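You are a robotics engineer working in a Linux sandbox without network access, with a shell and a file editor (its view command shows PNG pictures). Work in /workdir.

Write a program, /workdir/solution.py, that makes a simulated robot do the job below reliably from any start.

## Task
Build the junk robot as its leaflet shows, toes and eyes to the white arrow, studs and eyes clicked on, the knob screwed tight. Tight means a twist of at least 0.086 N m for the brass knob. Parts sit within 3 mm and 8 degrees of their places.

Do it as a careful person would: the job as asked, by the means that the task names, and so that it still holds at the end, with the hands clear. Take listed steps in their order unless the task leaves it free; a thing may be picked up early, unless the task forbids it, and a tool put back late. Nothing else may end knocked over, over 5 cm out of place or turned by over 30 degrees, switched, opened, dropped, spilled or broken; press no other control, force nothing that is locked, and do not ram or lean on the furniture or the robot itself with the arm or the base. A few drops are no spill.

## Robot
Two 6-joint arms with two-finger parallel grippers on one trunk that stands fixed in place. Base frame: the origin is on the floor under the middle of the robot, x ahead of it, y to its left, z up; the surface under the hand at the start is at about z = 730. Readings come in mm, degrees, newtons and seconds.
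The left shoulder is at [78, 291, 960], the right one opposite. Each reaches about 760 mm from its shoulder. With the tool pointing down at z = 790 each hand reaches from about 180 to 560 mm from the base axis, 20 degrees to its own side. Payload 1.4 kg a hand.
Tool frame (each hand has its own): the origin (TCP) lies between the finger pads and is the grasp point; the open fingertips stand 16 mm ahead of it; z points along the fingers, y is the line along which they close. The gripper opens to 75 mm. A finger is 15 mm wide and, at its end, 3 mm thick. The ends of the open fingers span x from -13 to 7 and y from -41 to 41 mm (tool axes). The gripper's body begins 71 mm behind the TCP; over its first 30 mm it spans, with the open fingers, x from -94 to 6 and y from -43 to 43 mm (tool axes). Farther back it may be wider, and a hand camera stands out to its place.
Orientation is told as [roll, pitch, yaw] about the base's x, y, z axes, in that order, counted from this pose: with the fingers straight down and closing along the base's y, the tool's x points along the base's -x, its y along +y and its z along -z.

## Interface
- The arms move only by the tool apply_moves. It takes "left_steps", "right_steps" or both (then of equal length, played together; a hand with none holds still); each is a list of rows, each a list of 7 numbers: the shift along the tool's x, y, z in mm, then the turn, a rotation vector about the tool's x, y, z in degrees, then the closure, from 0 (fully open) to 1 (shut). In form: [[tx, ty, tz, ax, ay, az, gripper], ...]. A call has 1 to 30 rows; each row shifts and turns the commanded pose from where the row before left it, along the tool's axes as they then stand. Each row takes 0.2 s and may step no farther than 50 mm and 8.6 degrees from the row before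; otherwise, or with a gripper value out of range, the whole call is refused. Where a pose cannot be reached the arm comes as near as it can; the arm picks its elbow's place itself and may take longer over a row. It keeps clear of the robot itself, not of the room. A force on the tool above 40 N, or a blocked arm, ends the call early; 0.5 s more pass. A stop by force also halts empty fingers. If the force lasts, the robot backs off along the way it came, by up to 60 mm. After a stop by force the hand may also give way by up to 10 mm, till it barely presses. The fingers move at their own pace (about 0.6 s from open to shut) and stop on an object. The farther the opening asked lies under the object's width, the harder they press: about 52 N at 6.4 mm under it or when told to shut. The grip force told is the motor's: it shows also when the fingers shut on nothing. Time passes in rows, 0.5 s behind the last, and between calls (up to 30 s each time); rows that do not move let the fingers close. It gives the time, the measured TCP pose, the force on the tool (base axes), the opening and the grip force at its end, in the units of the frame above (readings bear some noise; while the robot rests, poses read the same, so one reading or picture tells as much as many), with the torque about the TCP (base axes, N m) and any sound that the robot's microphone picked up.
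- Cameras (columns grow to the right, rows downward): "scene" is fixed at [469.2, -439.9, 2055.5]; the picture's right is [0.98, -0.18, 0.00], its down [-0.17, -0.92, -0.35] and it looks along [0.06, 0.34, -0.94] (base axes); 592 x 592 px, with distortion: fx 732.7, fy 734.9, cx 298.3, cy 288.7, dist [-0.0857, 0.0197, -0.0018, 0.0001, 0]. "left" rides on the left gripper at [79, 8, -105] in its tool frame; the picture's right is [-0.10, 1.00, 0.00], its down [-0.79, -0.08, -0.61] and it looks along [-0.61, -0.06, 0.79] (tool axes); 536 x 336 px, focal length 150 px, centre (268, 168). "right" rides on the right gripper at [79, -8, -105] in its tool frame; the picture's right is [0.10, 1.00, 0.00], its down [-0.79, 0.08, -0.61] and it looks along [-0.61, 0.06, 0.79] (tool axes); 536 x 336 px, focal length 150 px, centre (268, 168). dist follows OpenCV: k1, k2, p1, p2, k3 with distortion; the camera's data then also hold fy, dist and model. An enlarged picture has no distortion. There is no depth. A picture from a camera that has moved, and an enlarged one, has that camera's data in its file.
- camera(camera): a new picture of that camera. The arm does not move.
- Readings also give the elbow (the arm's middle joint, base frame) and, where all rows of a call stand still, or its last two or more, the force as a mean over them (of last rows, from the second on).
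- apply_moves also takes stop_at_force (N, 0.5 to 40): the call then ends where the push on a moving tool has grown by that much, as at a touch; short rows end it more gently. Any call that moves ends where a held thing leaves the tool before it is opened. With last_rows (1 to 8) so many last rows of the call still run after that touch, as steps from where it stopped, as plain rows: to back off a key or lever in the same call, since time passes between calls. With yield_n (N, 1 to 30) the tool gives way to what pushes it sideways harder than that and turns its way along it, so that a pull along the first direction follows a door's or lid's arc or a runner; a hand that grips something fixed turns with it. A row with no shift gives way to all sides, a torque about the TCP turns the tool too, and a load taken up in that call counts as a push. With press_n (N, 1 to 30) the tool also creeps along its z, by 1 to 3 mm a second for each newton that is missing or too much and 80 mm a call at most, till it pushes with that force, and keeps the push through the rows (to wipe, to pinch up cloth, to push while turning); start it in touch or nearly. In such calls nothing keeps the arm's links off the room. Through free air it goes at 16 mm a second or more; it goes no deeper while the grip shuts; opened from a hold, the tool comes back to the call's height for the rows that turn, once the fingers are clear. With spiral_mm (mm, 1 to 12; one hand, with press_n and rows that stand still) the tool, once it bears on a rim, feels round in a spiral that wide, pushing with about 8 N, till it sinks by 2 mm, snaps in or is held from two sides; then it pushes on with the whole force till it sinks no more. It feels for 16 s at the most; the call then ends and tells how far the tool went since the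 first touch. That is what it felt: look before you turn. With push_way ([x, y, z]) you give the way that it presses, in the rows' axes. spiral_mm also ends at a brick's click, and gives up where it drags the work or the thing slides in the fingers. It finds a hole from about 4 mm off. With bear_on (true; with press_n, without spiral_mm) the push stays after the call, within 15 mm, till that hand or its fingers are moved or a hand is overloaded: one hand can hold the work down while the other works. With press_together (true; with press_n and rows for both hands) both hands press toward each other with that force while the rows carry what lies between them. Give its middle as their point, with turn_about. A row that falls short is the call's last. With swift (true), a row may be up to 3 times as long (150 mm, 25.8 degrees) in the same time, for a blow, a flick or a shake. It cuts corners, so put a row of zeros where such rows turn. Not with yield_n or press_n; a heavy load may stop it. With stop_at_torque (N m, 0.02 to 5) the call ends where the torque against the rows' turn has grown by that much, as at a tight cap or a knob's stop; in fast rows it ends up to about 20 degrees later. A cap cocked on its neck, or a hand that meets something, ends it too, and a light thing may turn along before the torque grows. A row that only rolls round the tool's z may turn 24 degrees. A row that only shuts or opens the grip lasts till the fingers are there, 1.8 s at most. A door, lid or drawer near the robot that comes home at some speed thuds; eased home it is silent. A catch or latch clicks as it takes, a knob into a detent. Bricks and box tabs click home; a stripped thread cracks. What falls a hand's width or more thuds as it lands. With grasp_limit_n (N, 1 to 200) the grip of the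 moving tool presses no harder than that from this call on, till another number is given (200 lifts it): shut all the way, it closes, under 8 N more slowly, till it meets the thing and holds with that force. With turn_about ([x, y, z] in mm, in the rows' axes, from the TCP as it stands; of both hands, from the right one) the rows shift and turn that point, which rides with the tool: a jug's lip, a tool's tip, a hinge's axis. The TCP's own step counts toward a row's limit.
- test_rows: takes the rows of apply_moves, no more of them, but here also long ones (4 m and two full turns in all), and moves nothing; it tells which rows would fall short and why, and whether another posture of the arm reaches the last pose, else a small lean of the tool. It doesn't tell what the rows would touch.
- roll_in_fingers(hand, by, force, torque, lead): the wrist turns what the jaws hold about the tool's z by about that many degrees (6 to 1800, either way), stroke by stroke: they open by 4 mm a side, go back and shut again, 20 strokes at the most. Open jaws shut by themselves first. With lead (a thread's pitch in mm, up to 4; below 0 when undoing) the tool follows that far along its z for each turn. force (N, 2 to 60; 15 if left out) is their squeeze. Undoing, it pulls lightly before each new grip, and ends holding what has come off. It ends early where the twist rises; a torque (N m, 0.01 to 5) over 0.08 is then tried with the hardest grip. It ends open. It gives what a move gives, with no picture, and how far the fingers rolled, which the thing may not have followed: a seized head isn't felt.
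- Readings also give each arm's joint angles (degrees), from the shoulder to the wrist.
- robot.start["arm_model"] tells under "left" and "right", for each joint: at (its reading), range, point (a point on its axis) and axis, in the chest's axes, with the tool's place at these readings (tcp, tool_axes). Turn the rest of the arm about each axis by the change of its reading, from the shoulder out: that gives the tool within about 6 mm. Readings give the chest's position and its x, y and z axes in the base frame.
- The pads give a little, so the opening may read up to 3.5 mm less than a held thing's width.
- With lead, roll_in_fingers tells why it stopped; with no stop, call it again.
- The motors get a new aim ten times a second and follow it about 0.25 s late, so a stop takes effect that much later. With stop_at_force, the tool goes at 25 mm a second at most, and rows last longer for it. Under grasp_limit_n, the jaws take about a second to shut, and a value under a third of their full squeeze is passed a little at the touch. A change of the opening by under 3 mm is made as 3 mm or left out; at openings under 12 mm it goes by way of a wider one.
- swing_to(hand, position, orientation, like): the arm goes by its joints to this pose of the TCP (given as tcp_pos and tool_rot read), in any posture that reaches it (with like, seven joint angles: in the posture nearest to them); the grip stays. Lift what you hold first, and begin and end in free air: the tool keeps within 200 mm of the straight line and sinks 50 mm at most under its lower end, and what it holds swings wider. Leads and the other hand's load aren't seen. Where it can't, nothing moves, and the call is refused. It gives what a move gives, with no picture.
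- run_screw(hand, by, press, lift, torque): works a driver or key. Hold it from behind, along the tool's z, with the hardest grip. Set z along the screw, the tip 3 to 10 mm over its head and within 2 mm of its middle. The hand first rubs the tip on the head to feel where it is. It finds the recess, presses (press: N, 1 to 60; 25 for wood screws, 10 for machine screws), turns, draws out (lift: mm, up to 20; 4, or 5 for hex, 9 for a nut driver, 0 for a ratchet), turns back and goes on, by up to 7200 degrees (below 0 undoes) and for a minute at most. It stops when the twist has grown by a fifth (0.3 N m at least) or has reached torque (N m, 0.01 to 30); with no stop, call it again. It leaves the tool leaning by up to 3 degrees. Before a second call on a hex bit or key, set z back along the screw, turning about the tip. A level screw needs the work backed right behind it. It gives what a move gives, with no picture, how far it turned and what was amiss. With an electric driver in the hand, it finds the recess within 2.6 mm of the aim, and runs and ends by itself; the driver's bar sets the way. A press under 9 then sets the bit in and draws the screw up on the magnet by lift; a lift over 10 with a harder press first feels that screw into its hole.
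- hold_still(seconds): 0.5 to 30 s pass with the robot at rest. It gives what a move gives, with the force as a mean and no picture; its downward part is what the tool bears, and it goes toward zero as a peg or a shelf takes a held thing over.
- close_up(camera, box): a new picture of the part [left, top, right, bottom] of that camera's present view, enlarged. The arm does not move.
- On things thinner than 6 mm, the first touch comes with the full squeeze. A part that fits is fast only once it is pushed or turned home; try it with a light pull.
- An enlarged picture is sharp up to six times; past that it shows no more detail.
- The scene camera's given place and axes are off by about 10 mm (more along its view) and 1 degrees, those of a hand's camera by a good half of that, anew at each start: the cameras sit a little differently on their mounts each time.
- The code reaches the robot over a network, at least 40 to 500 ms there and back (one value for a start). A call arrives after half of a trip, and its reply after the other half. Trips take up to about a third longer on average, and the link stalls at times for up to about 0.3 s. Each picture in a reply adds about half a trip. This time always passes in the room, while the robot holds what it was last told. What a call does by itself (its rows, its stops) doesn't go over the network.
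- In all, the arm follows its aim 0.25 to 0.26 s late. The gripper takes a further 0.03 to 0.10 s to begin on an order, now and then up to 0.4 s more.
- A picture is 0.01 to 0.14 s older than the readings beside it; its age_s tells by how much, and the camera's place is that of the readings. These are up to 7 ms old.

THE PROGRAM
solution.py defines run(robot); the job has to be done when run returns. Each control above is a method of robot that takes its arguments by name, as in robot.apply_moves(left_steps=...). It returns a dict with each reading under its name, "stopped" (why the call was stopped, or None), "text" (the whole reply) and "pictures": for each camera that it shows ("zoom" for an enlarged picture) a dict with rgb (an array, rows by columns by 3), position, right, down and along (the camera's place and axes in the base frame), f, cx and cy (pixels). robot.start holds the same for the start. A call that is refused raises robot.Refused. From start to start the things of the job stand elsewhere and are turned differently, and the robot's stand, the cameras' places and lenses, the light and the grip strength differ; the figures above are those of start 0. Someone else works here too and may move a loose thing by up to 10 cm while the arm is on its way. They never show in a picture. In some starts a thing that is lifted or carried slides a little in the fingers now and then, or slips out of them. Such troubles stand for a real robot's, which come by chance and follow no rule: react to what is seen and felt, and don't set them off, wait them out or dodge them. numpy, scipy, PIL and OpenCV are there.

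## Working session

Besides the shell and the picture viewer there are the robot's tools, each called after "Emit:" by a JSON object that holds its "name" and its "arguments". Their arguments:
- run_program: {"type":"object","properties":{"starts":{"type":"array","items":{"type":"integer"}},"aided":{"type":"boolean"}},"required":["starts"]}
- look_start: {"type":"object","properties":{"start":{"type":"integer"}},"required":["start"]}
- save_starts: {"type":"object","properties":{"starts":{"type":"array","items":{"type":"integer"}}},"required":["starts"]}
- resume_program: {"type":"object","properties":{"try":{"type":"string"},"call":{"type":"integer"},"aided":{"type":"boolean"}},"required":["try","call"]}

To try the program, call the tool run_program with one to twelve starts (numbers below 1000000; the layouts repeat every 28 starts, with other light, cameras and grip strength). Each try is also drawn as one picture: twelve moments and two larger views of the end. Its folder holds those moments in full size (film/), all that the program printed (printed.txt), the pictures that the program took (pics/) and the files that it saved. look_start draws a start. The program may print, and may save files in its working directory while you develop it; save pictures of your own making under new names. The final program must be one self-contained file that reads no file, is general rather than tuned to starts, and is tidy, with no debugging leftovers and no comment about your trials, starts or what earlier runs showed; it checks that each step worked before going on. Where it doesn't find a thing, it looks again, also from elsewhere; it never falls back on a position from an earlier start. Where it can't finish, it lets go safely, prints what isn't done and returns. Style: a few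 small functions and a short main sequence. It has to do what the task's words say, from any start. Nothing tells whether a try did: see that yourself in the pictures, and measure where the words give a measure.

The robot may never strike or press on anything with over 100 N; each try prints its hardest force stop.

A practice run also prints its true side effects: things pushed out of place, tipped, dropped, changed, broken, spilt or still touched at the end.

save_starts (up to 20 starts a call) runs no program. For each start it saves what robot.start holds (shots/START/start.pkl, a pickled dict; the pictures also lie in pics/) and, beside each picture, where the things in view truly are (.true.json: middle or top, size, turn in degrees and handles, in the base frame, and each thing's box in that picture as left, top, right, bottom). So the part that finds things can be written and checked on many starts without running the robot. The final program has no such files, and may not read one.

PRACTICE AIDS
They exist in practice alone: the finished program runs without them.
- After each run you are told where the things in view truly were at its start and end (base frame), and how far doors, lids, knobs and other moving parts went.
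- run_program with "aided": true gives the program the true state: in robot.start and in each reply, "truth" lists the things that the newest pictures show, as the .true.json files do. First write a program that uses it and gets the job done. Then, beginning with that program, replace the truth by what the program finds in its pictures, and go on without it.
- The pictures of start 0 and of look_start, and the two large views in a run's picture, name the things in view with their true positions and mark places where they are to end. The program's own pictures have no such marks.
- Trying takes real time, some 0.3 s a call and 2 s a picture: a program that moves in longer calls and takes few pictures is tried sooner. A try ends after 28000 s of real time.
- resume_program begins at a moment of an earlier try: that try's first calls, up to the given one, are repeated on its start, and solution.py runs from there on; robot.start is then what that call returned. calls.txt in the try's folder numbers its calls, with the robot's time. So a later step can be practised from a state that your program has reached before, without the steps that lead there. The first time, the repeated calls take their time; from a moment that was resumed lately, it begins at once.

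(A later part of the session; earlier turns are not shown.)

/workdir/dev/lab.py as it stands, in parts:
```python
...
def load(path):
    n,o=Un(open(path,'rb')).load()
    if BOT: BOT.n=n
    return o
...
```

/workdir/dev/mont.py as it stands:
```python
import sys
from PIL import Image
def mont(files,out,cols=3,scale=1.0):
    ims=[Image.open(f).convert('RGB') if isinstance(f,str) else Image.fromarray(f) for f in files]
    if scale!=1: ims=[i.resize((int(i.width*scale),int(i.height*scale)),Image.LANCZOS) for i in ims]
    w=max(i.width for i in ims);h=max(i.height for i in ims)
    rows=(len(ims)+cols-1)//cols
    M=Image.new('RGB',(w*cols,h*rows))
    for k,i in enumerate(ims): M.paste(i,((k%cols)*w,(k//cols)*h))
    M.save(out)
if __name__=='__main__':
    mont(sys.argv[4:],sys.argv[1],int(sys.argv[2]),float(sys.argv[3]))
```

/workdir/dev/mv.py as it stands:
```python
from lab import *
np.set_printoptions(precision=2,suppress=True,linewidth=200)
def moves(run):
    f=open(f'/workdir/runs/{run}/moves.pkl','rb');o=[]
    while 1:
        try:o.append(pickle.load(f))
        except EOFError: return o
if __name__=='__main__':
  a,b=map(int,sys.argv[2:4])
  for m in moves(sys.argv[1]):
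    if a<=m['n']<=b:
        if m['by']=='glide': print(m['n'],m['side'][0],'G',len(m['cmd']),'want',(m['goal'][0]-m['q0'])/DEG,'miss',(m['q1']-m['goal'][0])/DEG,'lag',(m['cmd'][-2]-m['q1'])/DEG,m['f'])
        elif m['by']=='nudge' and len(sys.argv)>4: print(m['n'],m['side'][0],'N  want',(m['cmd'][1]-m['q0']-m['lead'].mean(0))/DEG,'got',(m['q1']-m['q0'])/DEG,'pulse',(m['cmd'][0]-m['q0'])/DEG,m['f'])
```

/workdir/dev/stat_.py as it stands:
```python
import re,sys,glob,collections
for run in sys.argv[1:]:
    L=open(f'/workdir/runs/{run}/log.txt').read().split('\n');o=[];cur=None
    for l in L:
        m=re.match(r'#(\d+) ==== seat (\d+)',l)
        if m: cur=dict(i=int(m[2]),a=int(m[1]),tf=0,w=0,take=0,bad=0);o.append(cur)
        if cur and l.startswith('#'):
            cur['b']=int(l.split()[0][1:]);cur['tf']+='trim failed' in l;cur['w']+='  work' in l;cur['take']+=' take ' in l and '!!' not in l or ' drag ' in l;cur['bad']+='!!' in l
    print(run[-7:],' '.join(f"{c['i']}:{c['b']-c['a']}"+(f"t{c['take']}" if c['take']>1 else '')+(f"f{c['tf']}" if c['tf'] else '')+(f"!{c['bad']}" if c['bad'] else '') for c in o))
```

Emit:
{"name": "run_program", "arguments": {"starts": [14,15,16,17,18,19,20,21,22,23]}}

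```text
start 14: the program ran to its end; ended at 2718 s after 1492 calls; force stops 0; side effects: none; picture: runs/030_start14/film.png
truly, at the start (base frame, mm): iron stand middle [456.0, 103.0, 791.0], turned -45.0 degrees; copper shoe middle [302.0, -44.0, 742.0], turned -152.0 degrees; red cotton reel middle [239.0, 136.0, 758.0], turned -89.0 degrees; china bead middle [356.0, 128.0, 749.0], turned 20.0 degrees; copper shoe middle [418.0, -121.0, 748.0], turned 127.0 degrees; red cotton reel middle [330.0, 4.0, 758.0], turned 139.0 degrees; china bead middle [538.0, -131.0, 749.0], turned 36.0 degrees; tea tin middle [382.0, 280.0, 824.0], turned -45.0 degrees; spring arm middle [567.0, -33.0, 748.0], turned -30.0 degrees; spring arm middle [628.0, -83.0, 744.0], turned -68.0 degrees; red cog middle [411.0, -35.0, 748.0], turned 57.0 degrees; collar cog middle [356.0, 193.0, 748.0], turned -45.0 degrees; spice tin middle [589.0, 77.0, 760.0], turned -45.0 degrees; bell dome middle [299.0, 245.0, 753.0], turned -45.0 degrees; blue bead middle [503.0, 208.0, 749.0], turned 77.0 degrees; shoulder stud middle [276.0, 200.0, 748.0], turned -25.0 degrees
truly, at the end (base frame, mm): iron stand middle [456.0, 105.0, 791.0], turned -39.0 degrees; copper shoe middle [434.0, 109.0, 764.0], turned -43.0 degrees; red cotton reel middle [471.0, 93.0, 786.0], turned -129.0 degrees; china bead middle [441.0, 117.0, 809.0], turned 55.0 degrees; copper shoe middle [465.0, 84.0, 764.0], turned -34.0 degrees; red cotton reel middle [441.0, 117.0, 786.0], turned 163.0 degrees; china bead middle [471.0, 93.0, 809.0], turned 71.0 degrees; tea tin middle [452.0, 99.0, 898.0], turned -41.0 degrees; spring arm middle [424.0, 133.0, 831.0], turned -131.0 degrees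; spring arm middle [489.0, 76.0, 831.0], turned 49.0 degrees; red cog middle [438.0, 84.0, 857.0], turned -41.0 degrees; collar cog middle [457.0, 105.0, 892.0], turned -75.0 degrees; spice tin middle [454.0, 102.0, 916.0], turned -44.0 degrees; bell dome middle [457.0, 105.0, 945.0], turned -27.0 degrees; blue bead middle [457.0, 105.0, 963.0], turned 64.0 degrees; shoulder stud middle [435.0, 124.0, 892.0], turned 82.0 degrees
#735 shoulder stud is not home; #875 left arm falls short
done 25 cpu 239 real 4699 MB 280

start 15: the program ran to its end; ended at 2824 s after 1493 calls; force stops 0; side effects: figure base on the floor; figure shoe0 on the floor; figure reel0 on the floor; figure knee0 on the floor; figure shoe1 on the floor; figure reel1 on the floor; picture: runs/030_start15/film.png
truly, at the start (base frame, mm): iron stand middle [456.0, 173.0, 791.0], turned -45.0 degrees; copper shoe middle [531.0, 260.0, 748.0], turned 171.0 degrees; red cotton reel middle [380.0, 35.0, 758.0], turned 77.0 degrees; china bead middle [237.0, 132.0, 749.0], turned -87.0 degrees; copper shoe middle [445.0, -27.0, 748.0], turned -34.0 degrees; red cotton reel middle [371.0, 243.0, 758.0], turned -137.0 degrees; china bead middle [482.0, 64.0, 749.0], turned 159.0 degrees; tea tin middle [382.0, 351.0, 824.0], turned -45.0 degrees; spring arm middle [551.0, 76.0, 748.0], turned -109.0 degrees; spring arm middle [684.0, 39.0, 744.0], turned -98.0 degrees; red cog middle [322.0, 202.0, 748.0], turned 54.0 degrees; collar cog middle [300.0, 39.0, 745.0], turned 54.0 degrees; spice tin middle [589.0, 148.0, 760.0], turned -45.0 degrees; bell dome middle [299.0, 316.0, 753.0], turned -45.0 degrees; blue bead middle [261.0, 100.0, 749.0], turned 145.0 degrees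; shoulder stud middle [235.0, 288.0, 748.0], turned 61.0 degrees
truly, at the end (base frame, mm): iron stand middle [59.0, -524.0, 31.0], turned -140.0 degrees; copper shoe middle [25.0, -575.0, 12.0], turned -64.0 degrees; red cotton reel middle [-609.0, 863.0, 13.0], turned 112.0 degrees; china bead middle [-570.0, -1168.0, 11.0], turned -132.0 degrees; copper shoe middle [116.0, -562.0, 6.0], turned -26.0 degrees; red cotton reel middle [-282.0, -813.0, 16.0], turned 101.0 degrees; china bead middle [318.0, -184.0, 11.0], turned -127.0 degrees; tea tin middle [652.0, -132.0, 763.0], turned -103.0 degrees; spring arm middle [572.0, -224.0, 736.0], turned -58.0 degrees; red cog middle [-259.0, -842.0, 6.0], turned -26.0 degrees; collar cog middle [647.0, -131.0, 756.0], turned 92.0 degrees; spice tin middle [671.0, -135.0, 755.0], turned 78.0 degrees; bell dome middle [299.0, 316.0, 753.0], turned -45.0 degrees; blue bead middle [261.0, 100.0, 749.0], turned 145.0 degrees; shoulder stud middle [640.0, -159.0, 756.0], turned -102.0 degrees; shoulder stud middle [653.0, -102.0, 756.0], turned -97.0 degrees
not lie as expected; #1257 no eye is in sight; #1311 no eye is in sight; #1367 no eye is in sight; #1427 no eye is in sight; #1459 stopped in row 10 (right hand): held thing left ; #1459 GAVE UP eye; ast):
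  File "/workdir/dev/main.py", line 197, in T
    return self.carrier.T @ self.local if self.carrier else self.local
           ~~~~~~~~~~~~~~~^~~~~~~~~~~~
ValueError: matmul: Input operand 0 does not have enough dimensions (has 0, gufunc core with signature (n?,k),(k,m?)->(n?,m?) requires 1)

done 15 cpu 332 real 3885 MB 243

start 16: the program ran to its end; ended at 23 s after 18 calls; force stops 0; side effects: none; picture: runs/030_start16/film.png
truly, at the start (base frame, mm): iron stand middle [421.0, 138.0, 791.0], turned -45.0 degrees; copper shoe middle [317.0, 94.0, 748.0], turned -78.0 degrees; red cotton reel middle [214.0, 98.0, 758.0], turned 45.0 degrees; china bead middle [298.0, 11.0, 749.0], turned -5.0 degrees; copper shoe middle [495.0, -154.0, 745.0], turned -124.0 degrees; red cotton reel middle [228.0, 233.0, 758.0], turned -64.0 degrees; china bead middle [237.0, 177.0, 749.0], turned 12.0 degrees; tea tin middle [346.0, 315.0, 824.0], turned -45.0 degrees; spring arm middle [597.0, 63.0, 748.0], turned -45.0 degrees; spring arm middle [633.0, 27.0, 748.0], turned -45.0 degrees; red cog middle [497.0, 56.0, 748.0], turned 18.0 degrees; collar cog middle [448.0, 30.0, 748.0], turned -46.0 degrees; spice tin middle [554.0, 113.0, 760.0], turned -45.0 degrees; bell dome middle [264.0, 281.0, 753.0], turned -45.0 degrees; blue bead middle [314.0, 232.0, 749.0], turned 29.0 degrees; shoulder stud middle [344.0, 20.0, 748.0], turned -18.0 degrees
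truly, at the end (base frame, mm): iron stand middle [421.0, 138.0, 791.0], turned -45.0 degrees; copper shoe middle [317.0, 94.0, 748.0], turned -78.0 degrees; red cotton reel middle [214.0, 98.0, 758.0], turned 45.0 degrees; china bead middle [298.0, 11.0, 749.0], turned -5.0 degrees; copper shoe middle [495.0, -154.0, 745.0], turned -124.0 degrees; red cotton reel middle [228.0, 233.0, 758.0], turned -64.0 degrees; china bead middle [237.0, 177.0, 749.0], turned 12.0 degrees; tea tin middle [346.0, 315.0, 824.0], turned -45.0 degrees; spring arm middle [597.0, 63.0, 748.0], turned -45.0 degrees; spring arm middle [633.0, 27.0, 748.0], turned -45.0 degrees; red cog middle [497.0, 56.0, 748.0], turned 18.0 degrees; collar cog middle [448.0, 30.0, 748.0], turned -46.0 degrees; spice tin middle [554.0, 113.0, 760.0], turned -45.0 degrees; bell dome middle [264.0, 281.0, 753.0], turned -45.0 degrees; blue bead middle [314.0, 232.0, 749.0], turned 29.0 degrees; shoulder stud middle [344.0, 20.0, 748.0], turned -18.0 degrees
#18 left camera does not find board; #18 left camera does not find board; #18 left camera does not find board; #18 left camera does not find board; #18 left camera does not find board; #18 left camera does not find board; #18 left camera does not find board; #18 left camera does not find board; Traceback (most recent call last):
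  File "/workdir/dev/main.py", line 2364, in persist
    raise Trouble("too many mishaps")
main.Trouble: too many mishaps

done 0 cpu 4 real 34 MB 169

start 17: the program ran to its end; ended at 5308 s after 3090 calls; force stops 1, the hardest at 40 N; side effects: none; picture: runs/030_start17/film.png
truly, at the start (base frame, mm): iron stand middle [562.0, 138.0, 791.0], turned -45.0 degrees; copper shoe middle [699.0, -45.0, 748.0], turned 175.0 degrees; red cotton reel middle [371.0, -8.0, 743.0], turned -38.0 degrees; china bead middle [561.0, 268.0, 749.0], turned -67.0 degrees; copper shoe middle [366.0, 216.0, 748.0], turned -150.0 degrees; red cotton reel middle [457.0, 37.0, 758.0], turned 137.0 degrees; china bead middle [505.0, -59.0, 749.0], turned 175.0 degrees; tea tin middle [488.0, 315.0, 824.0], turned -45.0 degrees; spring arm middle [602.0, -5.0, 748.0], turned 55.0 degrees; spring arm middle [610.0, -128.0, 748.0], turned -55.0 degrees; red cog middle [620.0, 50.0, 748.0], turned -166.0 degrees; collar cog middle [446.0, 224.0, 748.0], turned -112.0 degrees; spice tin middle [695.0, 113.0, 760.0], turned -45.0 degrees; bell dome middle [405.0, 281.0, 753.0], turned -45.0 degrees; blue bead middle [424.0, 128.0, 749.0], turned 109.0 degrees; shoulder stud middle [351.0, 269.0, 748.0], turned -104.0 degrees
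truly, at the end (base frame, mm): iron stand middle [581.0, 127.0, 791.0], turned -30.0 degrees; copper shoe middle [592.0, 108.0, 764.0], turned -29.0 degrees; red cotton reel middle [597.0, 117.0, 786.0], turned 89.0 degrees; china bead middle [597.0, 117.0, 809.0], turned -126.0 degrees; copper shoe middle [559.0, 127.0, 764.0], turned -30.0 degrees; red cotton reel middle [564.0, 137.0, 786.0], turned -178.0 degrees; china bead middle [564.0, 137.0, 809.0], turned -138.0 degrees; tea tin middle [577.0, 121.0, 898.0], turned -29.0 degrees; spring arm middle [542.0, 149.0, 831.0], turned 61.0 degrees; spring arm middle [618.0, 106.0, 831.0], turned 61.0 degrees; red cog middle [511.0, 305.0, 748.0], turned -141.0 degrees; collar cog middle [580.0, 127.0, 892.0], turned -124.0 degrees; spice tin middle [578.0, 124.0, 916.0], turned -32.0 degrees; bell dome middle [580.0, 128.0, 945.0], turned -129.0 degrees; blue bead middle [580.0, 128.0, 963.0], turned 125.0 degrees; shoulder stud middle [297.0, 61.0, 736.0], turned 78.0 degrees
expected; #2278 eye is not between fingers; #2525 no place from which to watch; #2556 no place from which to watch; #2587 no place from which to watch; #2793 eye is out of reach; #2807 eye is out of reach; #2817 eye is out of reach; #2827 eye is out of reach; #2837 eye is out of reach; #2847 eye is out of reach; #2857 eye is out of reach; #2867 eye is out of reach; #2867 GAVE UP eye; #3028 stopped in row 8 (left hand): held thing left to; #3087 no brass knob is in sight; #3087 GAVE UP brass knob
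done 16 cpu 422 real 6303 MB 261

start 18: the program ran to its end; ended at 3279 s after 1833 calls; force stops 0; side effects: figure knob is still touched; picture: runs/030_start18/film.png
truly, at the start (base frame, mm): iron stand middle [448.0, 118.0, 791.0], turned -44.0 degrees; copper shoe middle [338.0, 70.0, 748.0], turned -18.0 degrees; red cotton reel middle [352.0, 9.0, 758.0], turned -179.0 degrees; china bead middle [509.0, 193.0, 749.0], turned 149.0 degrees; copper shoe middle [296.0, -29.0, 744.0], turned -90.0 degrees; red cotton reel middle [454.0, -12.0, 758.0], turned -139.0 degrees; china bead middle [457.0, -101.0, 749.0], turned -44.0 degrees; tea tin middle [409.0, 285.0, 824.0], turned -51.0 degrees; spring arm middle [625.0, 44.0, 748.0], turned -44.0 degrees; spring arm middle [535.0, -94.0, 748.0], turned -114.0 degrees; red cog middle [240.0, 128.0, 748.0], turned 66.0 degrees; collar cog middle [361.0, -76.0, 748.0], turned 148.0 degrees; spice tin middle [581.0, 94.0, 760.0], turned -44.0 degrees; bell dome middle [289.0, 259.0, 753.0], turned -44.0 degrees; blue bead middle [257.0, 39.0, 749.0], turned 117.0 degrees; shoulder stud middle [399.0, -52.0, 748.0], turned -167.0 degrees
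truly, at the end (base frame, mm): iron stand middle [448.0, 121.0, 791.0], turned -41.0 degrees; copper shoe middle [455.0, 100.0, 764.0], turned -41.0 degrees; red cotton reel middle [433.0, 134.0, 786.0], turned -162.0 degrees; china bead middle [433.0, 134.0, 809.0], turned 139.0 degrees; copper shoe middle [426.0, 126.0, 764.0], turned -42.0 degrees; china bead middle [463.0, 109.0, 809.0], turned -27.0 degrees; tea tin middle [443.0, 116.0, 898.0], turned -43.0 degrees; spring arm middle [479.0, 92.0, 831.0], turned 47.0 degrees; spring arm middle [416.0, 151.0, 831.0], turned -133.0 degrees; red cog middle [427.0, 100.0, 857.0], turned -43.0 degrees; collar cog middle [447.0, 122.0, 892.0], turned 164.0 degrees; spice tin middle [445.0, 119.0, 916.0], turned -44.0 degrees; bell dome middle [447.0, 122.0, 945.0], turned -30.0 degrees; blue bead middle [447.0, 122.0, 963.0], turned 147.0 degrees; shoulder stud middle [426.0, 141.0, 892.0], turned -165.0 degrees; shoulder stud middle [469.0, 102.0, 892.0], turned 12.0 degrees
#770 shoulder stud does not go onto its peg; #1282 stopped in row 30 (left hand): arm was blocked (; #1833 GAVE UP brass knob; TIME CAP
done 19 cpu 286 real 6912 MB 251

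start 19: the program ran to its end; ended at 4023 s after 2129 calls; force stops 0; side effects: none; picture: runs/030_start19/film.png
truly, at the start (base frame, mm): iron stand middle [442.0, 114.0, 791.0], turned -149.0 degrees; copper shoe middle [248.0, 39.0, 748.0], turned -8.0 degrees; red cotton reel middle [504.0, -57.0, 758.0], turned 19.0 degrees; china bead middle [298.0, 74.0, 749.0], turned -131.0 degrees; copper shoe middle [342.0, -81.0, 744.0], turned -42.0 degrees; red cotton reel middle [440.0, -160.0, 758.0], turned -65.0 degrees; china bead middle [404.0, -122.0, 749.0], turned -142.0 degrees; tea tin middle [339.0, 332.0, 824.0], turned 156.0 degrees; spring arm middle [615.0, 7.0, 748.0], turned 161.0 degrees; spring arm middle [539.0, -130.0, 748.0], turned 17.0 degrees; red cog middle [499.0, 229.0, 748.0], turned 159.0 degrees; collar cog middle [326.0, 163.0, 748.0], turned -33.0 degrees; spice tin middle [589.0, 77.0, 760.0], turned -45.0 degrees; bell dome middle [299.0, 245.0, 753.0], turned -45.0 degrees; blue bead middle [214.0, 252.0, 737.0], turned 60.0 degrees; shoulder stud middle [443.0, -81.0, 748.0], turned -54.0 degrees
truly, at the end (base frame, mm): iron stand middle [441.0, 38.0, 791.0], turned -71.0 degrees; copper shoe middle [437.0, 17.0, 764.0], turned -72.0 degrees; red cotton reel middle [435.0, 56.0, 786.0], turned 101.0 degrees; china bead middle [435.0, 56.0, 809.0], turned -25.0 degrees; copper shoe middle [424.0, 53.0, 764.0], turned -71.0 degrees; red cotton reel middle [447.0, 21.0, 786.0], turned 45.0 degrees; china bead middle [447.0, 21.0, 809.0], turned -39.0 degrees; tea tin middle [435.0, 36.0, 898.0], turned -71.0 degrees; spring arm middle [498.0, -74.0, 748.0], turned 77.0 degrees; spring arm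 middle [426.0, 83.0, 831.0], turned -161.0 degrees; red cog middle [334.0, 112.0, 748.0], turned 33.0 degrees; collar cog middle [442.0, 38.0, 892.0], turned 45.0 degrees; spice tin middle [544.0, 225.0, 755.0], turned -137.0 degrees; bell dome middle [348.0, 287.0, 753.0], turned -46.0 degrees; blue bead middle [214.0, 252.0, 737.0], turned 60.0 degrees; shoulder stud middle [432.0, 65.0, 892.0], turned -36.0 degrees
09 no shoulder stud is in sight; #868 no shoulder stud is in sight; #926 no shoulder stud is in sight; #980 shoulder stud does not lie as expected; #1038 no shoulder stud is in sight; #1094 no shoulder stud is in sight; #1152 no shoulder stud is in sight; #1310 GAVE UP shoulder stud; #1625 spice tin does not lie as expected; #1666 spice tin is not between fingers; #1776 spice tin does not show on its peg; #1943 no spice tin is in sight; #2030 eye does not lie as expected; #2119 GAVE UP spice tin
done 12 cpu 506 real 4414 MB 255

start 20: the program ran to its end; ended at 3877 s after 2103 calls; force stops 0; side effects: figure eye0 on the floor; picture: runs/030_start20/film.png
truly, at the start (base frame, mm): iron stand middle [456.0, 103.0, 791.0], turned -45.0 degrees; copper shoe middle [424.0, -148.0, 748.0], turned -35.0 degrees; red cotton reel middle [330.0, 192.0, 758.0], turned -77.0 degrees; china bead middle [287.0, 6.0, 749.0], turned 6.0 degrees; copper shoe middle [344.0, -65.0, 748.0], turned 112.0 degrees; red cotton reel middle [328.0, 55.0, 758.0], turned 31.0 degrees; china bead middle [373.0, -114.0, 740.0], turned 99.0 degrees; tea tin middle [382.0, 280.0, 824.0], turned -45.0 degrees; spring arm middle [638.0, 47.0, 748.0], turned 131.0 degrees; spring arm middle [672.0, -30.0, 745.0], turned 71.0 degrees; red cog middle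 [507.0, -53.0, 748.0], turned 64.0 degrees; collar cog middle [525.0, 4.0, 748.0], turned -26.0 degrees; spice tin middle [589.0, 77.0, 760.0], turned -45.0 degrees; bell dome middle [299.0, 245.0, 753.0], turned -45.0 degrees; blue bead middle [252.0, 189.0, 749.0], turned -45.0 degrees; shoulder stud middle [393.0, 168.0, 748.0], turned 84.0 degrees
truly, at the end (base frame, mm): iron stand middle [454.0, 100.0, 791.0], turned -42.0 degrees; copper shoe middle [433.0, 105.0, 764.0], turned -43.0 degrees; red cotton reel middle [468.0, 87.0, 786.0], turned -76.0 degrees; china bead middle [439.0, 113.0, 809.0], turned 41.0 degrees; copper shoe middle [461.0, 79.0, 764.0], turned -42.0 degrees; red cotton reel middle [440.0, 113.0, 786.0], turned 52.0 degrees; china bead middle [468.0, 87.0, 809.0], turned 157.0 degrees; tea tin middle [449.0, 95.0, 898.0], turned -44.0 degrees; spring arm middle [423.0, 130.0, 831.0], turned -134.0 degrees; spring arm middle [485.0, 70.0, 831.0], turned 46.0 degrees; red cog middle [434.0, 80.0, 857.0], turned -44.0 degrees; spice tin middle [452.0, 98.0, 916.0], turned -45.0 degrees; bell dome middle [454.0, 100.0, 945.0], turned -16.0 degrees; blue bead middle [454.0, 100.0, 963.0], turned 12.0 degrees; shoulder stud middle [433.0, 120.0, 892.0], turned 178.0 degrees; shoulder stud middle [474.0, 80.0, 892.0], turned 157.0 degrees
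#353 china bead does not lie as expected; #480 spring arm does not lie as expected; #756 shoulder stud does not go onto its peg; #1255 eye does not show on its peg; #1334 eye does not show on its peg; #1418 eye does not show on its peg; #1498 eye does not show on its peg; #1575 eye does not show on its peg; #1626 GAVE UP eye
done 24 cpu 386 real 6362 MB 234

start 21: the program ran to its end; ended at 3060 s after 1692 calls; force stops 0; side effects: none; picture: runs/030_start21/film.png
truly, at the start (base frame, mm): iron stand middle [456.0, 103.0, 791.0], turned -45.0 degrees; copper shoe middle [383.0, -33.0, 748.0], turned -4.0 degrees; red cotton reel middle [281.0, 173.0, 758.0], turned 8.0 degrees; china bead middle [233.0, 197.0, 749.0], turned 38.0 degrees; copper shoe middle [451.0, -185.0, 745.0], turned -77.0 degrees; red cotton reel middle [278.0, 66.0, 758.0], turned -100.0 degrees; china bead middle [556.0, 30.0, 749.0], turned -8.0 degrees; tea tin middle [373.0, 318.0, 824.0], turned -63.0 degrees; spring arm middle [633.0, 27.0, 748.0], turned -45.0 degrees; spring arm middle [668.0, -8.0, 748.0], turned -45.0 degrees; red cog middle [249.0, 105.0, 748.0], turned -34.0 degrees; collar cog middle [460.0, 250.0, 748.0], turned 116.0 degrees; spice tin middle [589.0, 77.0, 760.0], turned -45.0 degrees; bell dome middle [299.0, 245.0, 753.0], turned -45.0 degrees; blue bead middle [465.0, -20.0, 749.0], turned 9.0 degrees; shoulder stud middle [258.0, 25.0, 748.0], turned 19.0 degrees
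truly, at the end (base frame, mm): iron stand middle [456.0, 105.0, 791.0], turned -48.0 degrees; copper shoe middle [435.0, 113.0, 764.0], turned -49.0 degrees; red cotton reel middle [469.0, 91.0, 786.0], turned 24.0 degrees; china bead middle [443.0, 120.0, 809.0], turned 142.0 degrees; copper shoe middle [461.0, 84.0, 764.0], turned -50.0 degrees; red cotton reel middle [443.0, 120.0, 786.0], turned -91.0 degrees; china bead middle [469.0, 91.0, 809.0], turned -41.0 degrees; tea tin middle [451.0, 101.0, 898.0], turned -50.0 degrees; spring arm middle [484.0, 73.0, 831.0], turned 40.0 degrees; spring arm middle [429.0, 139.0, 831.0], turned -140.0 degrees; red cog middle [435.0, 88.0, 857.0], turned -50.0 degrees; collar cog middle [456.0, 106.0, 892.0], turned 85.0 degrees; spice tin middle [453.0, 104.0, 916.0], turned -51.0 degrees; bell dome middle [456.0, 106.0, 945.0], turned -51.0 degrees; blue bead middle [456.0, 106.0, 963.0], turned 18.0 degrees; shoulder stud middle [438.0, 128.0, 892.0], turned 115.0 degrees
#785 spring arm does not go onto its peg
done 25 cpu 250 real 5797 MB 308

start 22: the program ran to its end; ended at 1114 s after 655 calls; force stops 0; side effects: none; picture: runs/030_start22/film.png
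truly, at the start (base frame, mm): iron stand middle [491.0, 209.0, 791.0], turned -45.0 degrees; copper shoe middle [611.0, 68.0, 748.0], turned 112.0 degrees; red cotton reel middle [491.0, 80.0, 758.0], turned -57.0 degrees; china bead middle [378.0, 148.0, 749.0], turned 178.0 degrees; copper shoe middle [429.0, -2.0, 748.0], turned 4.0 degrees; red cotton reel middle [593.0, -9.0, 758.0], turned -74.0 degrees; china bead middle [296.0, 179.0, 749.0], turned -138.0 degrees; tea tin middle [417.0, 386.0, 824.0], turned -45.0 degrees; spring arm middle [569.0, 125.0, 748.0], turned -62.0 degrees; spring arm middle [708.0, 85.0, 746.0], turned 173.0 degrees; red cog middle [320.0, 105.0, 748.0], turned -40.0 degrees; collar cog middle [501.0, 331.0, 748.0], turned 52.0 degrees; spice tin middle [625.0, 183.0, 760.0], turned -45.0 degrees; bell dome middle [334.0, 351.0, 753.0], turned -45.0 degrees; blue bead middle [276.0, 143.0, 749.0], turned 10.0 degrees; shoulder stud middle [390.0, 474.0, 736.0], turned 123.0 degrees
truly, at the end (base frame, mm): iron stand middle [489.0, 209.0, 791.0], turned -43.0 degrees; copper shoe middle [611.0, 68.0, 748.0], turned 112.0 degrees; red cotton reel middle [491.0, 80.0, 758.0], turned -57.0 degrees; china bead middle [378.0, 148.0, 749.0], turned 178.0 degrees; copper shoe middle [486.0, 184.0, 764.0], turned 27.0 degrees; red cotton reel middle [593.0, -9.0, 758.0], turned -74.0 degrees; china bead middle [296.0, 179.0, 749.0], turned -137.0 degrees; tea tin middle [413.0, 388.0, 824.0], turned -45.0 degrees; spring arm middle [569.0, 125.0, 748.0], turned -62.0 degrees; spring arm middle [708.0, 85.0, 746.0], turned 173.0 degrees; red cog middle [320.0, 105.0, 748.0], turned -40.0 degrees; collar cog middle [501.0, 331.0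, 748.0], turned 52.0 degrees; spice tin middle [625.0, 184.0, 760.0], turned -45.0 degrees; bell dome middle [334.0, 351.0, 753.0], turned -45.0 degrees; blue bead middle [276.0, 143.0, 749.0], turned 10.0 degrees; shoulder stud middle [390.0, 474.0, 736.0], turned 123.0 degrees
#286 copper shoe does not show on its peg; #366 copper shoe does not show on its peg; #454 copper shoe does not show on its peg; #538 copper shoe does not show on its peg; #622 copper shoe does not show on its peg; #653 GAVE UP copper shoe
done 0 cpu 175 real 1032 MB 269

start 23: the program ran to its end; ended at 4194 s after 2348 calls; force stops 0; side effects: figure knob is still touched; picture: runs/030_start23/film.png
truly, at the start (base frame, mm): iron stand middle [517.0, 134.0, 791.0], turned -125.0 degrees; copper shoe middle [550.0, -3.0, 748.0], turned -54.0 degrees; red cotton reel middle [351.0, 81.0, 758.0], turned 127.0 degrees; china bead middle [470.0, -170.0, 749.0], turned 116.0 degrees; copper shoe middle [549.0, -122.0, 748.0], turned -173.0 degrees; red cotton reel middle [365.0, -66.0, 758.0], turned -21.0 degrees; china bead middle [390.0, 33.0, 749.0], turned -136.0 degrees; tea tin middle [417.0, 245.0, 824.0], turned -45.0 degrees; spring arm middle [668.0, -8.0, 748.0], turned -45.0 degrees; spring arm middle [680.0, -107.0, 744.0], turned -106.0 degrees; red cog middle [492.0, -58.0, 748.0], turned -31.0 degrees; collar cog middle [447.0, -105.0, 748.0], turned 152.0 degrees; spice tin middle [625.0, 42.0, 760.0], turned -45.0 degrees; bell dome middle [334.0, 210.0, 753.0], turned -45.0 degrees; blue bead middle [333.0, -28.0, 749.0], turned -75.0 degrees; shoulder stud middle [318.0, 123.0, 748.0], turned -75.0 degrees
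truly, at the end (base frame, mm): iron stand middle [516.0, 138.0, 791.0], turned -137.0 degrees; copper shoe middle [494.0, 133.0, 764.0], turned -137.0 degrees; red cotton reel middle [530.0, 151.0, 786.0], turned 160.0 degrees; china bead middle [502.0, 124.0, 809.0], turned 130.0 degrees; copper shoe middle [523.0, 159.0, 764.0], turned -139.0 degrees; red cotton reel middle [502.0, 124.0, 786.0], turned 7.0 degrees; china bead middle [530.0, 151.0, 809.0], turned -137.0 degrees; tea tin middle [512.0, 143.0, 898.0], turned -139.0 degrees; spring arm middle [484.0, 109.0, 831.0], turned -49.0 degrees; red cog middle [498.0, 159.0, 857.0], turned 41.0 degrees; collar cog middle [517.0, 138.0, 892.0], turned 178.0 degrees; spice tin middle [514.0, 141.0, 916.0], turned -139.0 degrees; bell dome middle [517.0, 138.0, 945.0], turned -46.0 degrees; blue bead middle [518.0, 139.0, 963.0], turned 143.0 degrees; shoulder stud middle [495.0, 119.0, 892.0], turned 163.0 degrees; shoulder stud middle [539.0, 158.0, 893.0], turned -34.0 degrees
nto its peg; #892 shoulder stud does not go onto its peg; #1016 shoulder stud does not go onto its peg; #1056 GAVE UP shoulder stud; #1118 right arm falls short; #1283 spring arm does not lie as expected; #1561 eye does not lie as expected; #1725 eye does not show on its peg; #1779 eye does not show on its peg; #1947 no way to take eye; #1984 eye is out of reach; #1996 eye is out of reach; #2006 eye is out of reach; #2016 eye is out of reach; #2016 GAVE UP eye; #2348 GAVE UP brass knob; TIME CAP
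done 17 cpu 328 real 6920 MB 270
```

```bash
cd /workdir/dev
for s in 14 21 18 23; do echo s$s; grep -h " stroke \| stop \| out \|ckpt" ../runs/030_start$s/log.txt | sed -n '/stroke/,$p' | sed -E 's/.*stroke ([0-9]+) (-?[0-9]+\.[0-9]).*/\1N\2/; s/.* out /:/; s/.*row ([0-9]+).*(left the|torque).*/<\2 r\1>/; s/.*real/T/' | tr '\n' ' '; grep -B1 "seat 18" ../runs/030_start$s/log.txt | head -1; done; grep -h pressed ../runs/030_start*/log.txt
```

```text
s14
8N-129.4 :5.73 8N-129.8 :5.32 8N-129.8 :5.05 8N-129.7 :4.71 8N-129.6 :4.36 8N-129.5 :4.1 8N-129.8 :3.65 8N-129.5 :3.41 8N-129.4 :2.79 8N-129.6 :2.58 8N-129.6 :2.21 8N-129.7 :1.9 8N-129.6 :1.59 8N-129.6 :1.13 8N-129.6 :0.83 8N-129.8 :0.55 8N-129.5 :0.4 8N-129.6 :0.46 16N-44.1 <torque r11> 20N-13.4 <torque r14> 24N-16.3 T 4651 T 4663 T 4663 T 4674 T 4682 T 4692 #1283 == ckpt clock 2166 cpu 216 real 2966
s21
8N-122.6 :5.52 8N-122.1 :5.24 8N-122.4 :4.84 8N-122.4 :4.56 8N-122.0 :4.3 8N-122.0 :4.0 8N-121.9 :3.7 8N-122.0 :3.2 8N-121.8 :2.91 8N-122.3 :2.53 8N-122.0 :2.2 8N-122.2 :1.86 8N-122.1 :1.5 8N-122.1 :1.16 8N-122.2 :0.83 8N-122.0 :0.39 8N-121.7 :0.17 8N-121.9 :0.07 8N-122.1 :0.13 16N-43.9 20N-43.9 24N-43.7 28N-44.2 <torque r9> 28N-9.8 28N-44.2 8N-129.6 :-0.2 8N-129.8 :-0.2 8N-129.8 :-0.16 16N-44.5 20N-44.2 24N-44.6 28N-44.6 <torque r24> 28N-34.6 <torque r10> 28N-11.9 T 5740 T 5754 T 5754 T 5764 T 5775 T 5788 #1398 == ckpt clock 2264 cpu 218 real 2882
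s18
8N-129.3 :5.71 8N-129.9 :5.28 8N-129.7 :4.96 8N-129.8 :4.72 8N-129.7 :4.32 8N-129.7 :3.96 8N-129.8 :3.61 8N-128.7 :3.32 8N-129.8 :3.05 8N-129.7 :2.53 8N-129.6 :2.06 8N-129.4 :1.69 8N-129.3 :1.49 8N-130.1 :1.02 8N-129.6 :0.61 8N-129.6 :0.39 8N-129.6 :0.27 8N-129.4 :0.35 16N-43.6 20N-44.0 24N-43.8 28N-43.8 <torque r5> 28N-1.8 28N-43.6 8N-121.8 :0.0 8N-122.0 :0.01 8N-121.9 :-0.0 16N-44.4 20N-43.9 24N-43.8 28N-44.2 28N-43.9 <torque r4> 28N-1.0 <torque r4> 8N-2.4 :0.02 16N-44.4 #1533 == ckpt clock 2464 cpu 265 real 3547
s23
8N-129.6 :5.66 8N-129.9 :5.27 8N-129.7 :4.94 8N-129.7 :4.55 8N-129.9 :4.22 8N-129.7 :3.88 8N-129.4 :3.49 8N-129.5 :3.12 8N-129.8 :2.77 8N-129.8 :2.48 8N-129.7 :2.05 8N-129.7 :1.59 8N-129.4 :1.44 8N-129.9 :0.91 8N-129.9 :0.42 8N-129.7 :0.29 <torque r30> 8N-114.7 :0.15 16N-45.1 20N-44.4 24N-44.8 #2138 == ckpt clock 3590 cpu 318 real 4663
#656   pressed 0 [20.87  0.92 -0.49]
#674   pressed 0 [ 8.62 18.05  0.27]
#693   pressed 0 [12.07  7.67  0.55]
#715   pressed 0 [-9.13  4.61  1.13]
#733   pressed 1 [ 7.41  0.23 11.47]
#860   pressed 0 [32.83  7.08 -2.94]
#877   pressed 1 [ 2.29  8.13 14.12]
#818   pressed 1 [ 7.93 -2.17 10.71]
```

```bash
cd /workdir/dev; grep -n "thud\|!!\|==== seat 1[2-5]" ../runs/030_start15/log.txt | cut -c1-130 | head -14; cat lg.sh
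```

```text
362:#887 ==== seat 12 collar cog
382:#932 ==== seat 13 spice tin
386:#936 !! Trying again: the right arm falls short
408:#996 ==== seat 14 eye
433:#1052 ==== seat 15 eye
437:#1056 !! Trying again: the eye does not lie as expected
438:#1058 SOUND heard: thud, thud, thud, thud
442:#1116 !! Trying again: no eye is in sight
443:#1119 SOUND heard: thud, thud
460:#1198 !! Trying again: the eye does not lie as expected
465:#1257 !! Trying again: no eye is in sight
469:#1311 !! Trying again: no eye is in sight
473:#1367 !! Trying again: no eye is in sight
477:#1427 !! Trying again: no eye is in sight
#!/bin/bash
# lg.sh RUN a b : log lines between calls a and b
awk -v a=$2 -v b=$3 '/^#/{n=substr($1,2)+0} n>=a && n<=b' /workdir/runs/$1/log.txt | sed -E 's/ +/ /g; s/\[ /[/g; s/ \]/]/g' | cut -c1-${4:-170}
```

```bash
cd /workdir/dev; bash lg.sh 030_start15 1030 1060 130; python3 mv.py 030_start15 1050 1059 | cut -c1-190; ls ../runs/030_start15/ov | awk '{k=substr($0,1,4)+0; if(k>1044&&k<1060)print}'; cd ../runs/030_start15; python3 ../../dev/mont.py ../../tmp/a.png 2 0.8 $(ls ov/* | awk '{k=substr($0,4,4)+0; if(k>1044&&k<1060)print}')
```

```text
#1030 work 0.56 [-4.52 -0.2 11.79] [0.27 0.73 1.06] [0.5 0.7 -0.5]
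#1030 trim 0 [0.95 -0.9 0.2]
#1033 work 0.49 [0.55 0.01 -4.65] [0.16 0.48 -2.08] [-0.2 -0.7 -0.2]
#1040 sees 0.65 0.73 [0.01 0.05 0.46 -0.02 -0.02 0.19]
#1042 sees 0.66 0.71 [0.02 0.02 0.1 -0.01 0.02 -0.12]
#1049 trim 6 [-0.06 0.71 0.03]
#1050 SOUND heard: snap
#1050 pinch right 0.57 45.0
#1052 == ckpt clock 1915 cpu 183 real 2366
#1052 ==== seat 15 eye
#1052 plan 9.0
#1052 drag eye right [626.46 -35.12 765.] [-114.36 -15.85 0.] [25.38 66.81 -25.82 -1.22 3.64 4.65]
#1056 sees 0.0 0.0 [0. 0. 0. 0. 0. 0.]
#1056 !! Trying again: the eye does not lie as expected
#1058 SOUND heard: thud, thud, thud, thud
1052 r G 11 want [ 0.21 -4.25 -2.91  7.15 -0.21  0.03] miss [-0.11  0.31 -0.41 -0.61  0.02 -0.01] lag [ 0.5  -2.11 -1.16  0.8  -0.92 -0.13] [ 0.6  0.2 -0.8]
1053 r G 10 want [-1.82 -4.88  8.58 -3.6   1.81 -0.21] miss [ 0.63  0.57 -0.71 -0.91 -0.67 -0.93] lag [-1.12 -2.52  1.56 -0.17  1.73 -0.09] [ 2.1  4.2 -2.8]
1054 r G 16 want [-15.74  27.1  -35.62  41.81 -25.52   7.11] miss [  2.8   -5.96  -5.16 -18.18   7.38   1.98] lag [-3.6   7.44  3.79 18.67 -8.3  -1.24] [ 0.6  6.7 13.3]
1057 l G 25 want [ 68.9  -37.46  18.82  35.06  42.7  -44.58] miss [-0.33 -1.06  0.29 -0.22  0.22 -0.31] lag [ 1.11 -0.45  0.4   1.13  0.45 -0.59] [ 0.5 -1.1  0.1]
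1059 r G 41 want [-103.23  -83.03   55.66   86.97  -10.96   -6.57] miss [-0.64 -0.56  0.63  1.52 -0.52 -0.23] lag [-0.35 -1.68 -1.7  -0.74 -0.69 -0.48] [-0.7  0.5 -1.1]
1055_hand.jpg
1056_see.jpg
```

View /workdir/tmp/a.png

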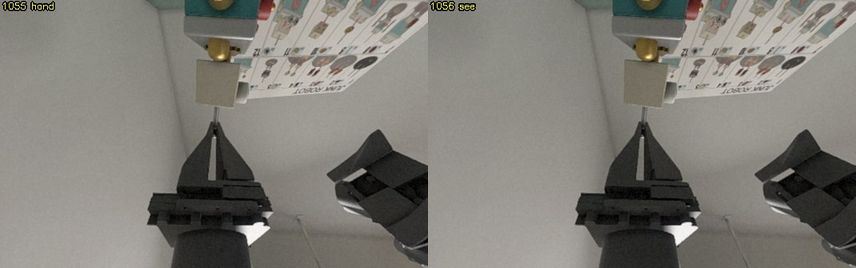

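```bash
cd /workdir/dev
cat >> lab.py <<'EOF'
def moves(run):
    f=open(f'/workdir/runs/{run}/moves.pkl','rb');o={}
    try:
        while 1: m=pickle.load(f);o[m['n']]=m
    except EOFError: return o
EOF
cat > bigmiss.py <<'EOF'
from lab import *
for run in sorted(glob.glob(f'/workdir/runs/{sys.argv[1]}_start*')):
    run=run.split('/')[-1];o=[]
    for n,m in moves(run).items():
        if m['goal'] is not None:
            g,a,k=m['goal'];free=k.get('free',a[1] if len(a)>1 else True);miss=abs(g-m['q1']).max()/DEG
            if miss>(3 if free else 5): o.append(f"{n}{m['side'][0]}{'' if free else 'c'}:{miss:.0f}")
    print(run,' '.join(o[:20]))
EOF
python3 bigmiss.py 030; python3 stat_.py ../runs/030_start{14,15,17,18,19,20,21,23} 2>&1 | cut -c1-200 || true; bash lg.sh 030_start16 0 18 110 | head -8; cd ../runs/030_start16; ls pics | head -30 | tr '\n' ' '
```

```text
030_start14 1455lc:34 1461lc:31
030_start15 1054r:18 1114r:3 1131r:7 1134r:14 1145r:10 1187r:7 1425r:4
030_start16 
030_start17 1905r:19 1909r:20 1919r:24 1924r:25 1930r:38 1932r:3 3029l:76
030_start18 1260l:15 1263l:13 1266l:9 1275l:9 1278l:31 1283l:251 1726lc:50 1802lc:47 1823lc:128
030_start19 995r:3 1544r:7 1545r:6 1622l:12 1623l:14 1657l:5 1659lc:6 2028r:12
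030_start20 2059lc:49 2072lc:49
030_start21 1586lc:36 1653lc:10 1659lc:37
030_start22 
030_start23 162l:108 2322lc:26
start14 0:59 1:68t2 2:44 3:47 4:47 5:45 6:92t3 7:55 8:156!1 9:53 10:69 11:113t3!1 12:54 13:48 14:50 15:67 13:6 16:38 17:36 18:181 13:8 18:0 9:6 10:5 11:6
start15 0:55 1:44 2:46 3:48 4:55 5:60 6:105t3 7:35 8:79 9:45 10:56 11:79t2 12:45 13:64t2!1 14:56 15:407t3!9 13:34
start17 0:44 1:159t4f2 2:68 3:86f1 4:91t2f1!1 5:78t2!1 6:329t11f1 7:50f1 8:501t5f2!5 9:284t8!9 10:194t2f6!2 11:57 12:71f1 13:94f3 14:448t11f4!5 15:187t6!9 13:17 16:56 17:71f1 18:76!3
start18 0:48 1:99t2 2:48f1 3:59f1 4:53 5:56 6:118t4f1 7:35 8:204t2f1!1 9:51 10:96t2f1 11:56 12:68 13:40 14:160t2f3!1 15:48 13:36f1 16:48 17:51 18:300!1
start19 0:64f1 1:49 2:53 3:57 4:52 5:51 6:277t7!1 7:53f1 8:501t5!8 9:110t2 10:77 11:76t2 12:45 13:510t13f4!6
start20 0:49 1:57 2:39 3:36 4:45 5:88t2f1!1 6:196t7f1!1 7:38 8:152t2!1 9:51 10:52 11:85f1 12:67 13:50 14:501!6 15:71 13:27 16:45 17:36 18:270 13:7 18:0 9:7 10:5 11:6
start21 0:45 1:63 2:52 3:47 4:53f1 5:57 6:90t3 7:39 8:42 9:40 10:193t3f7!1 11:81t2 12:42 13:47 14:70 15:204t4f3 13:5 16:38 17:51 18:264 13:8 18:0 9:6 10:6 11:7
start23 0:119t3!2 1:80t2 2:44 3:50 4:56 5:36 6:59t2 7:501t5f2!6 8:76t2!1 9:46 10:69 11:101t2!1 12:64 13:77 14:65 15:462t11!9 13:18 16:45 17:59f1 18:210f1!1
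#18 board [0.39]
#18 !! Trying again: the left camera does not find the board
#18 !! Trying again: the left camera does not find the board
#18 !! Trying again: the left camera does not find the board
#18 !! Trying again: the left camera does not find the board
#18 !! Trying again: the left camera does not find the board
#18 !! Trying again: the left camera does not find the board
#18 !! Trying again: the left camera does not find the board
000_left.json 000_left.png 000_right.json 000_right.png 000_scene.json 000_scene.png 003_zoom.json 003_zoom.png 005_zoom.json 005_zoom.png 009_zoom.json 009_zoom.png 011_zoom.json 011_zoom.png 017_zoom.json 017_zoom.png 018_zoom.json 018_zoom.png 019_zoom.json 019_zoom.png 020_zoom.json 020_zoom.png 021_zoom.json 021_zoom.png 
```

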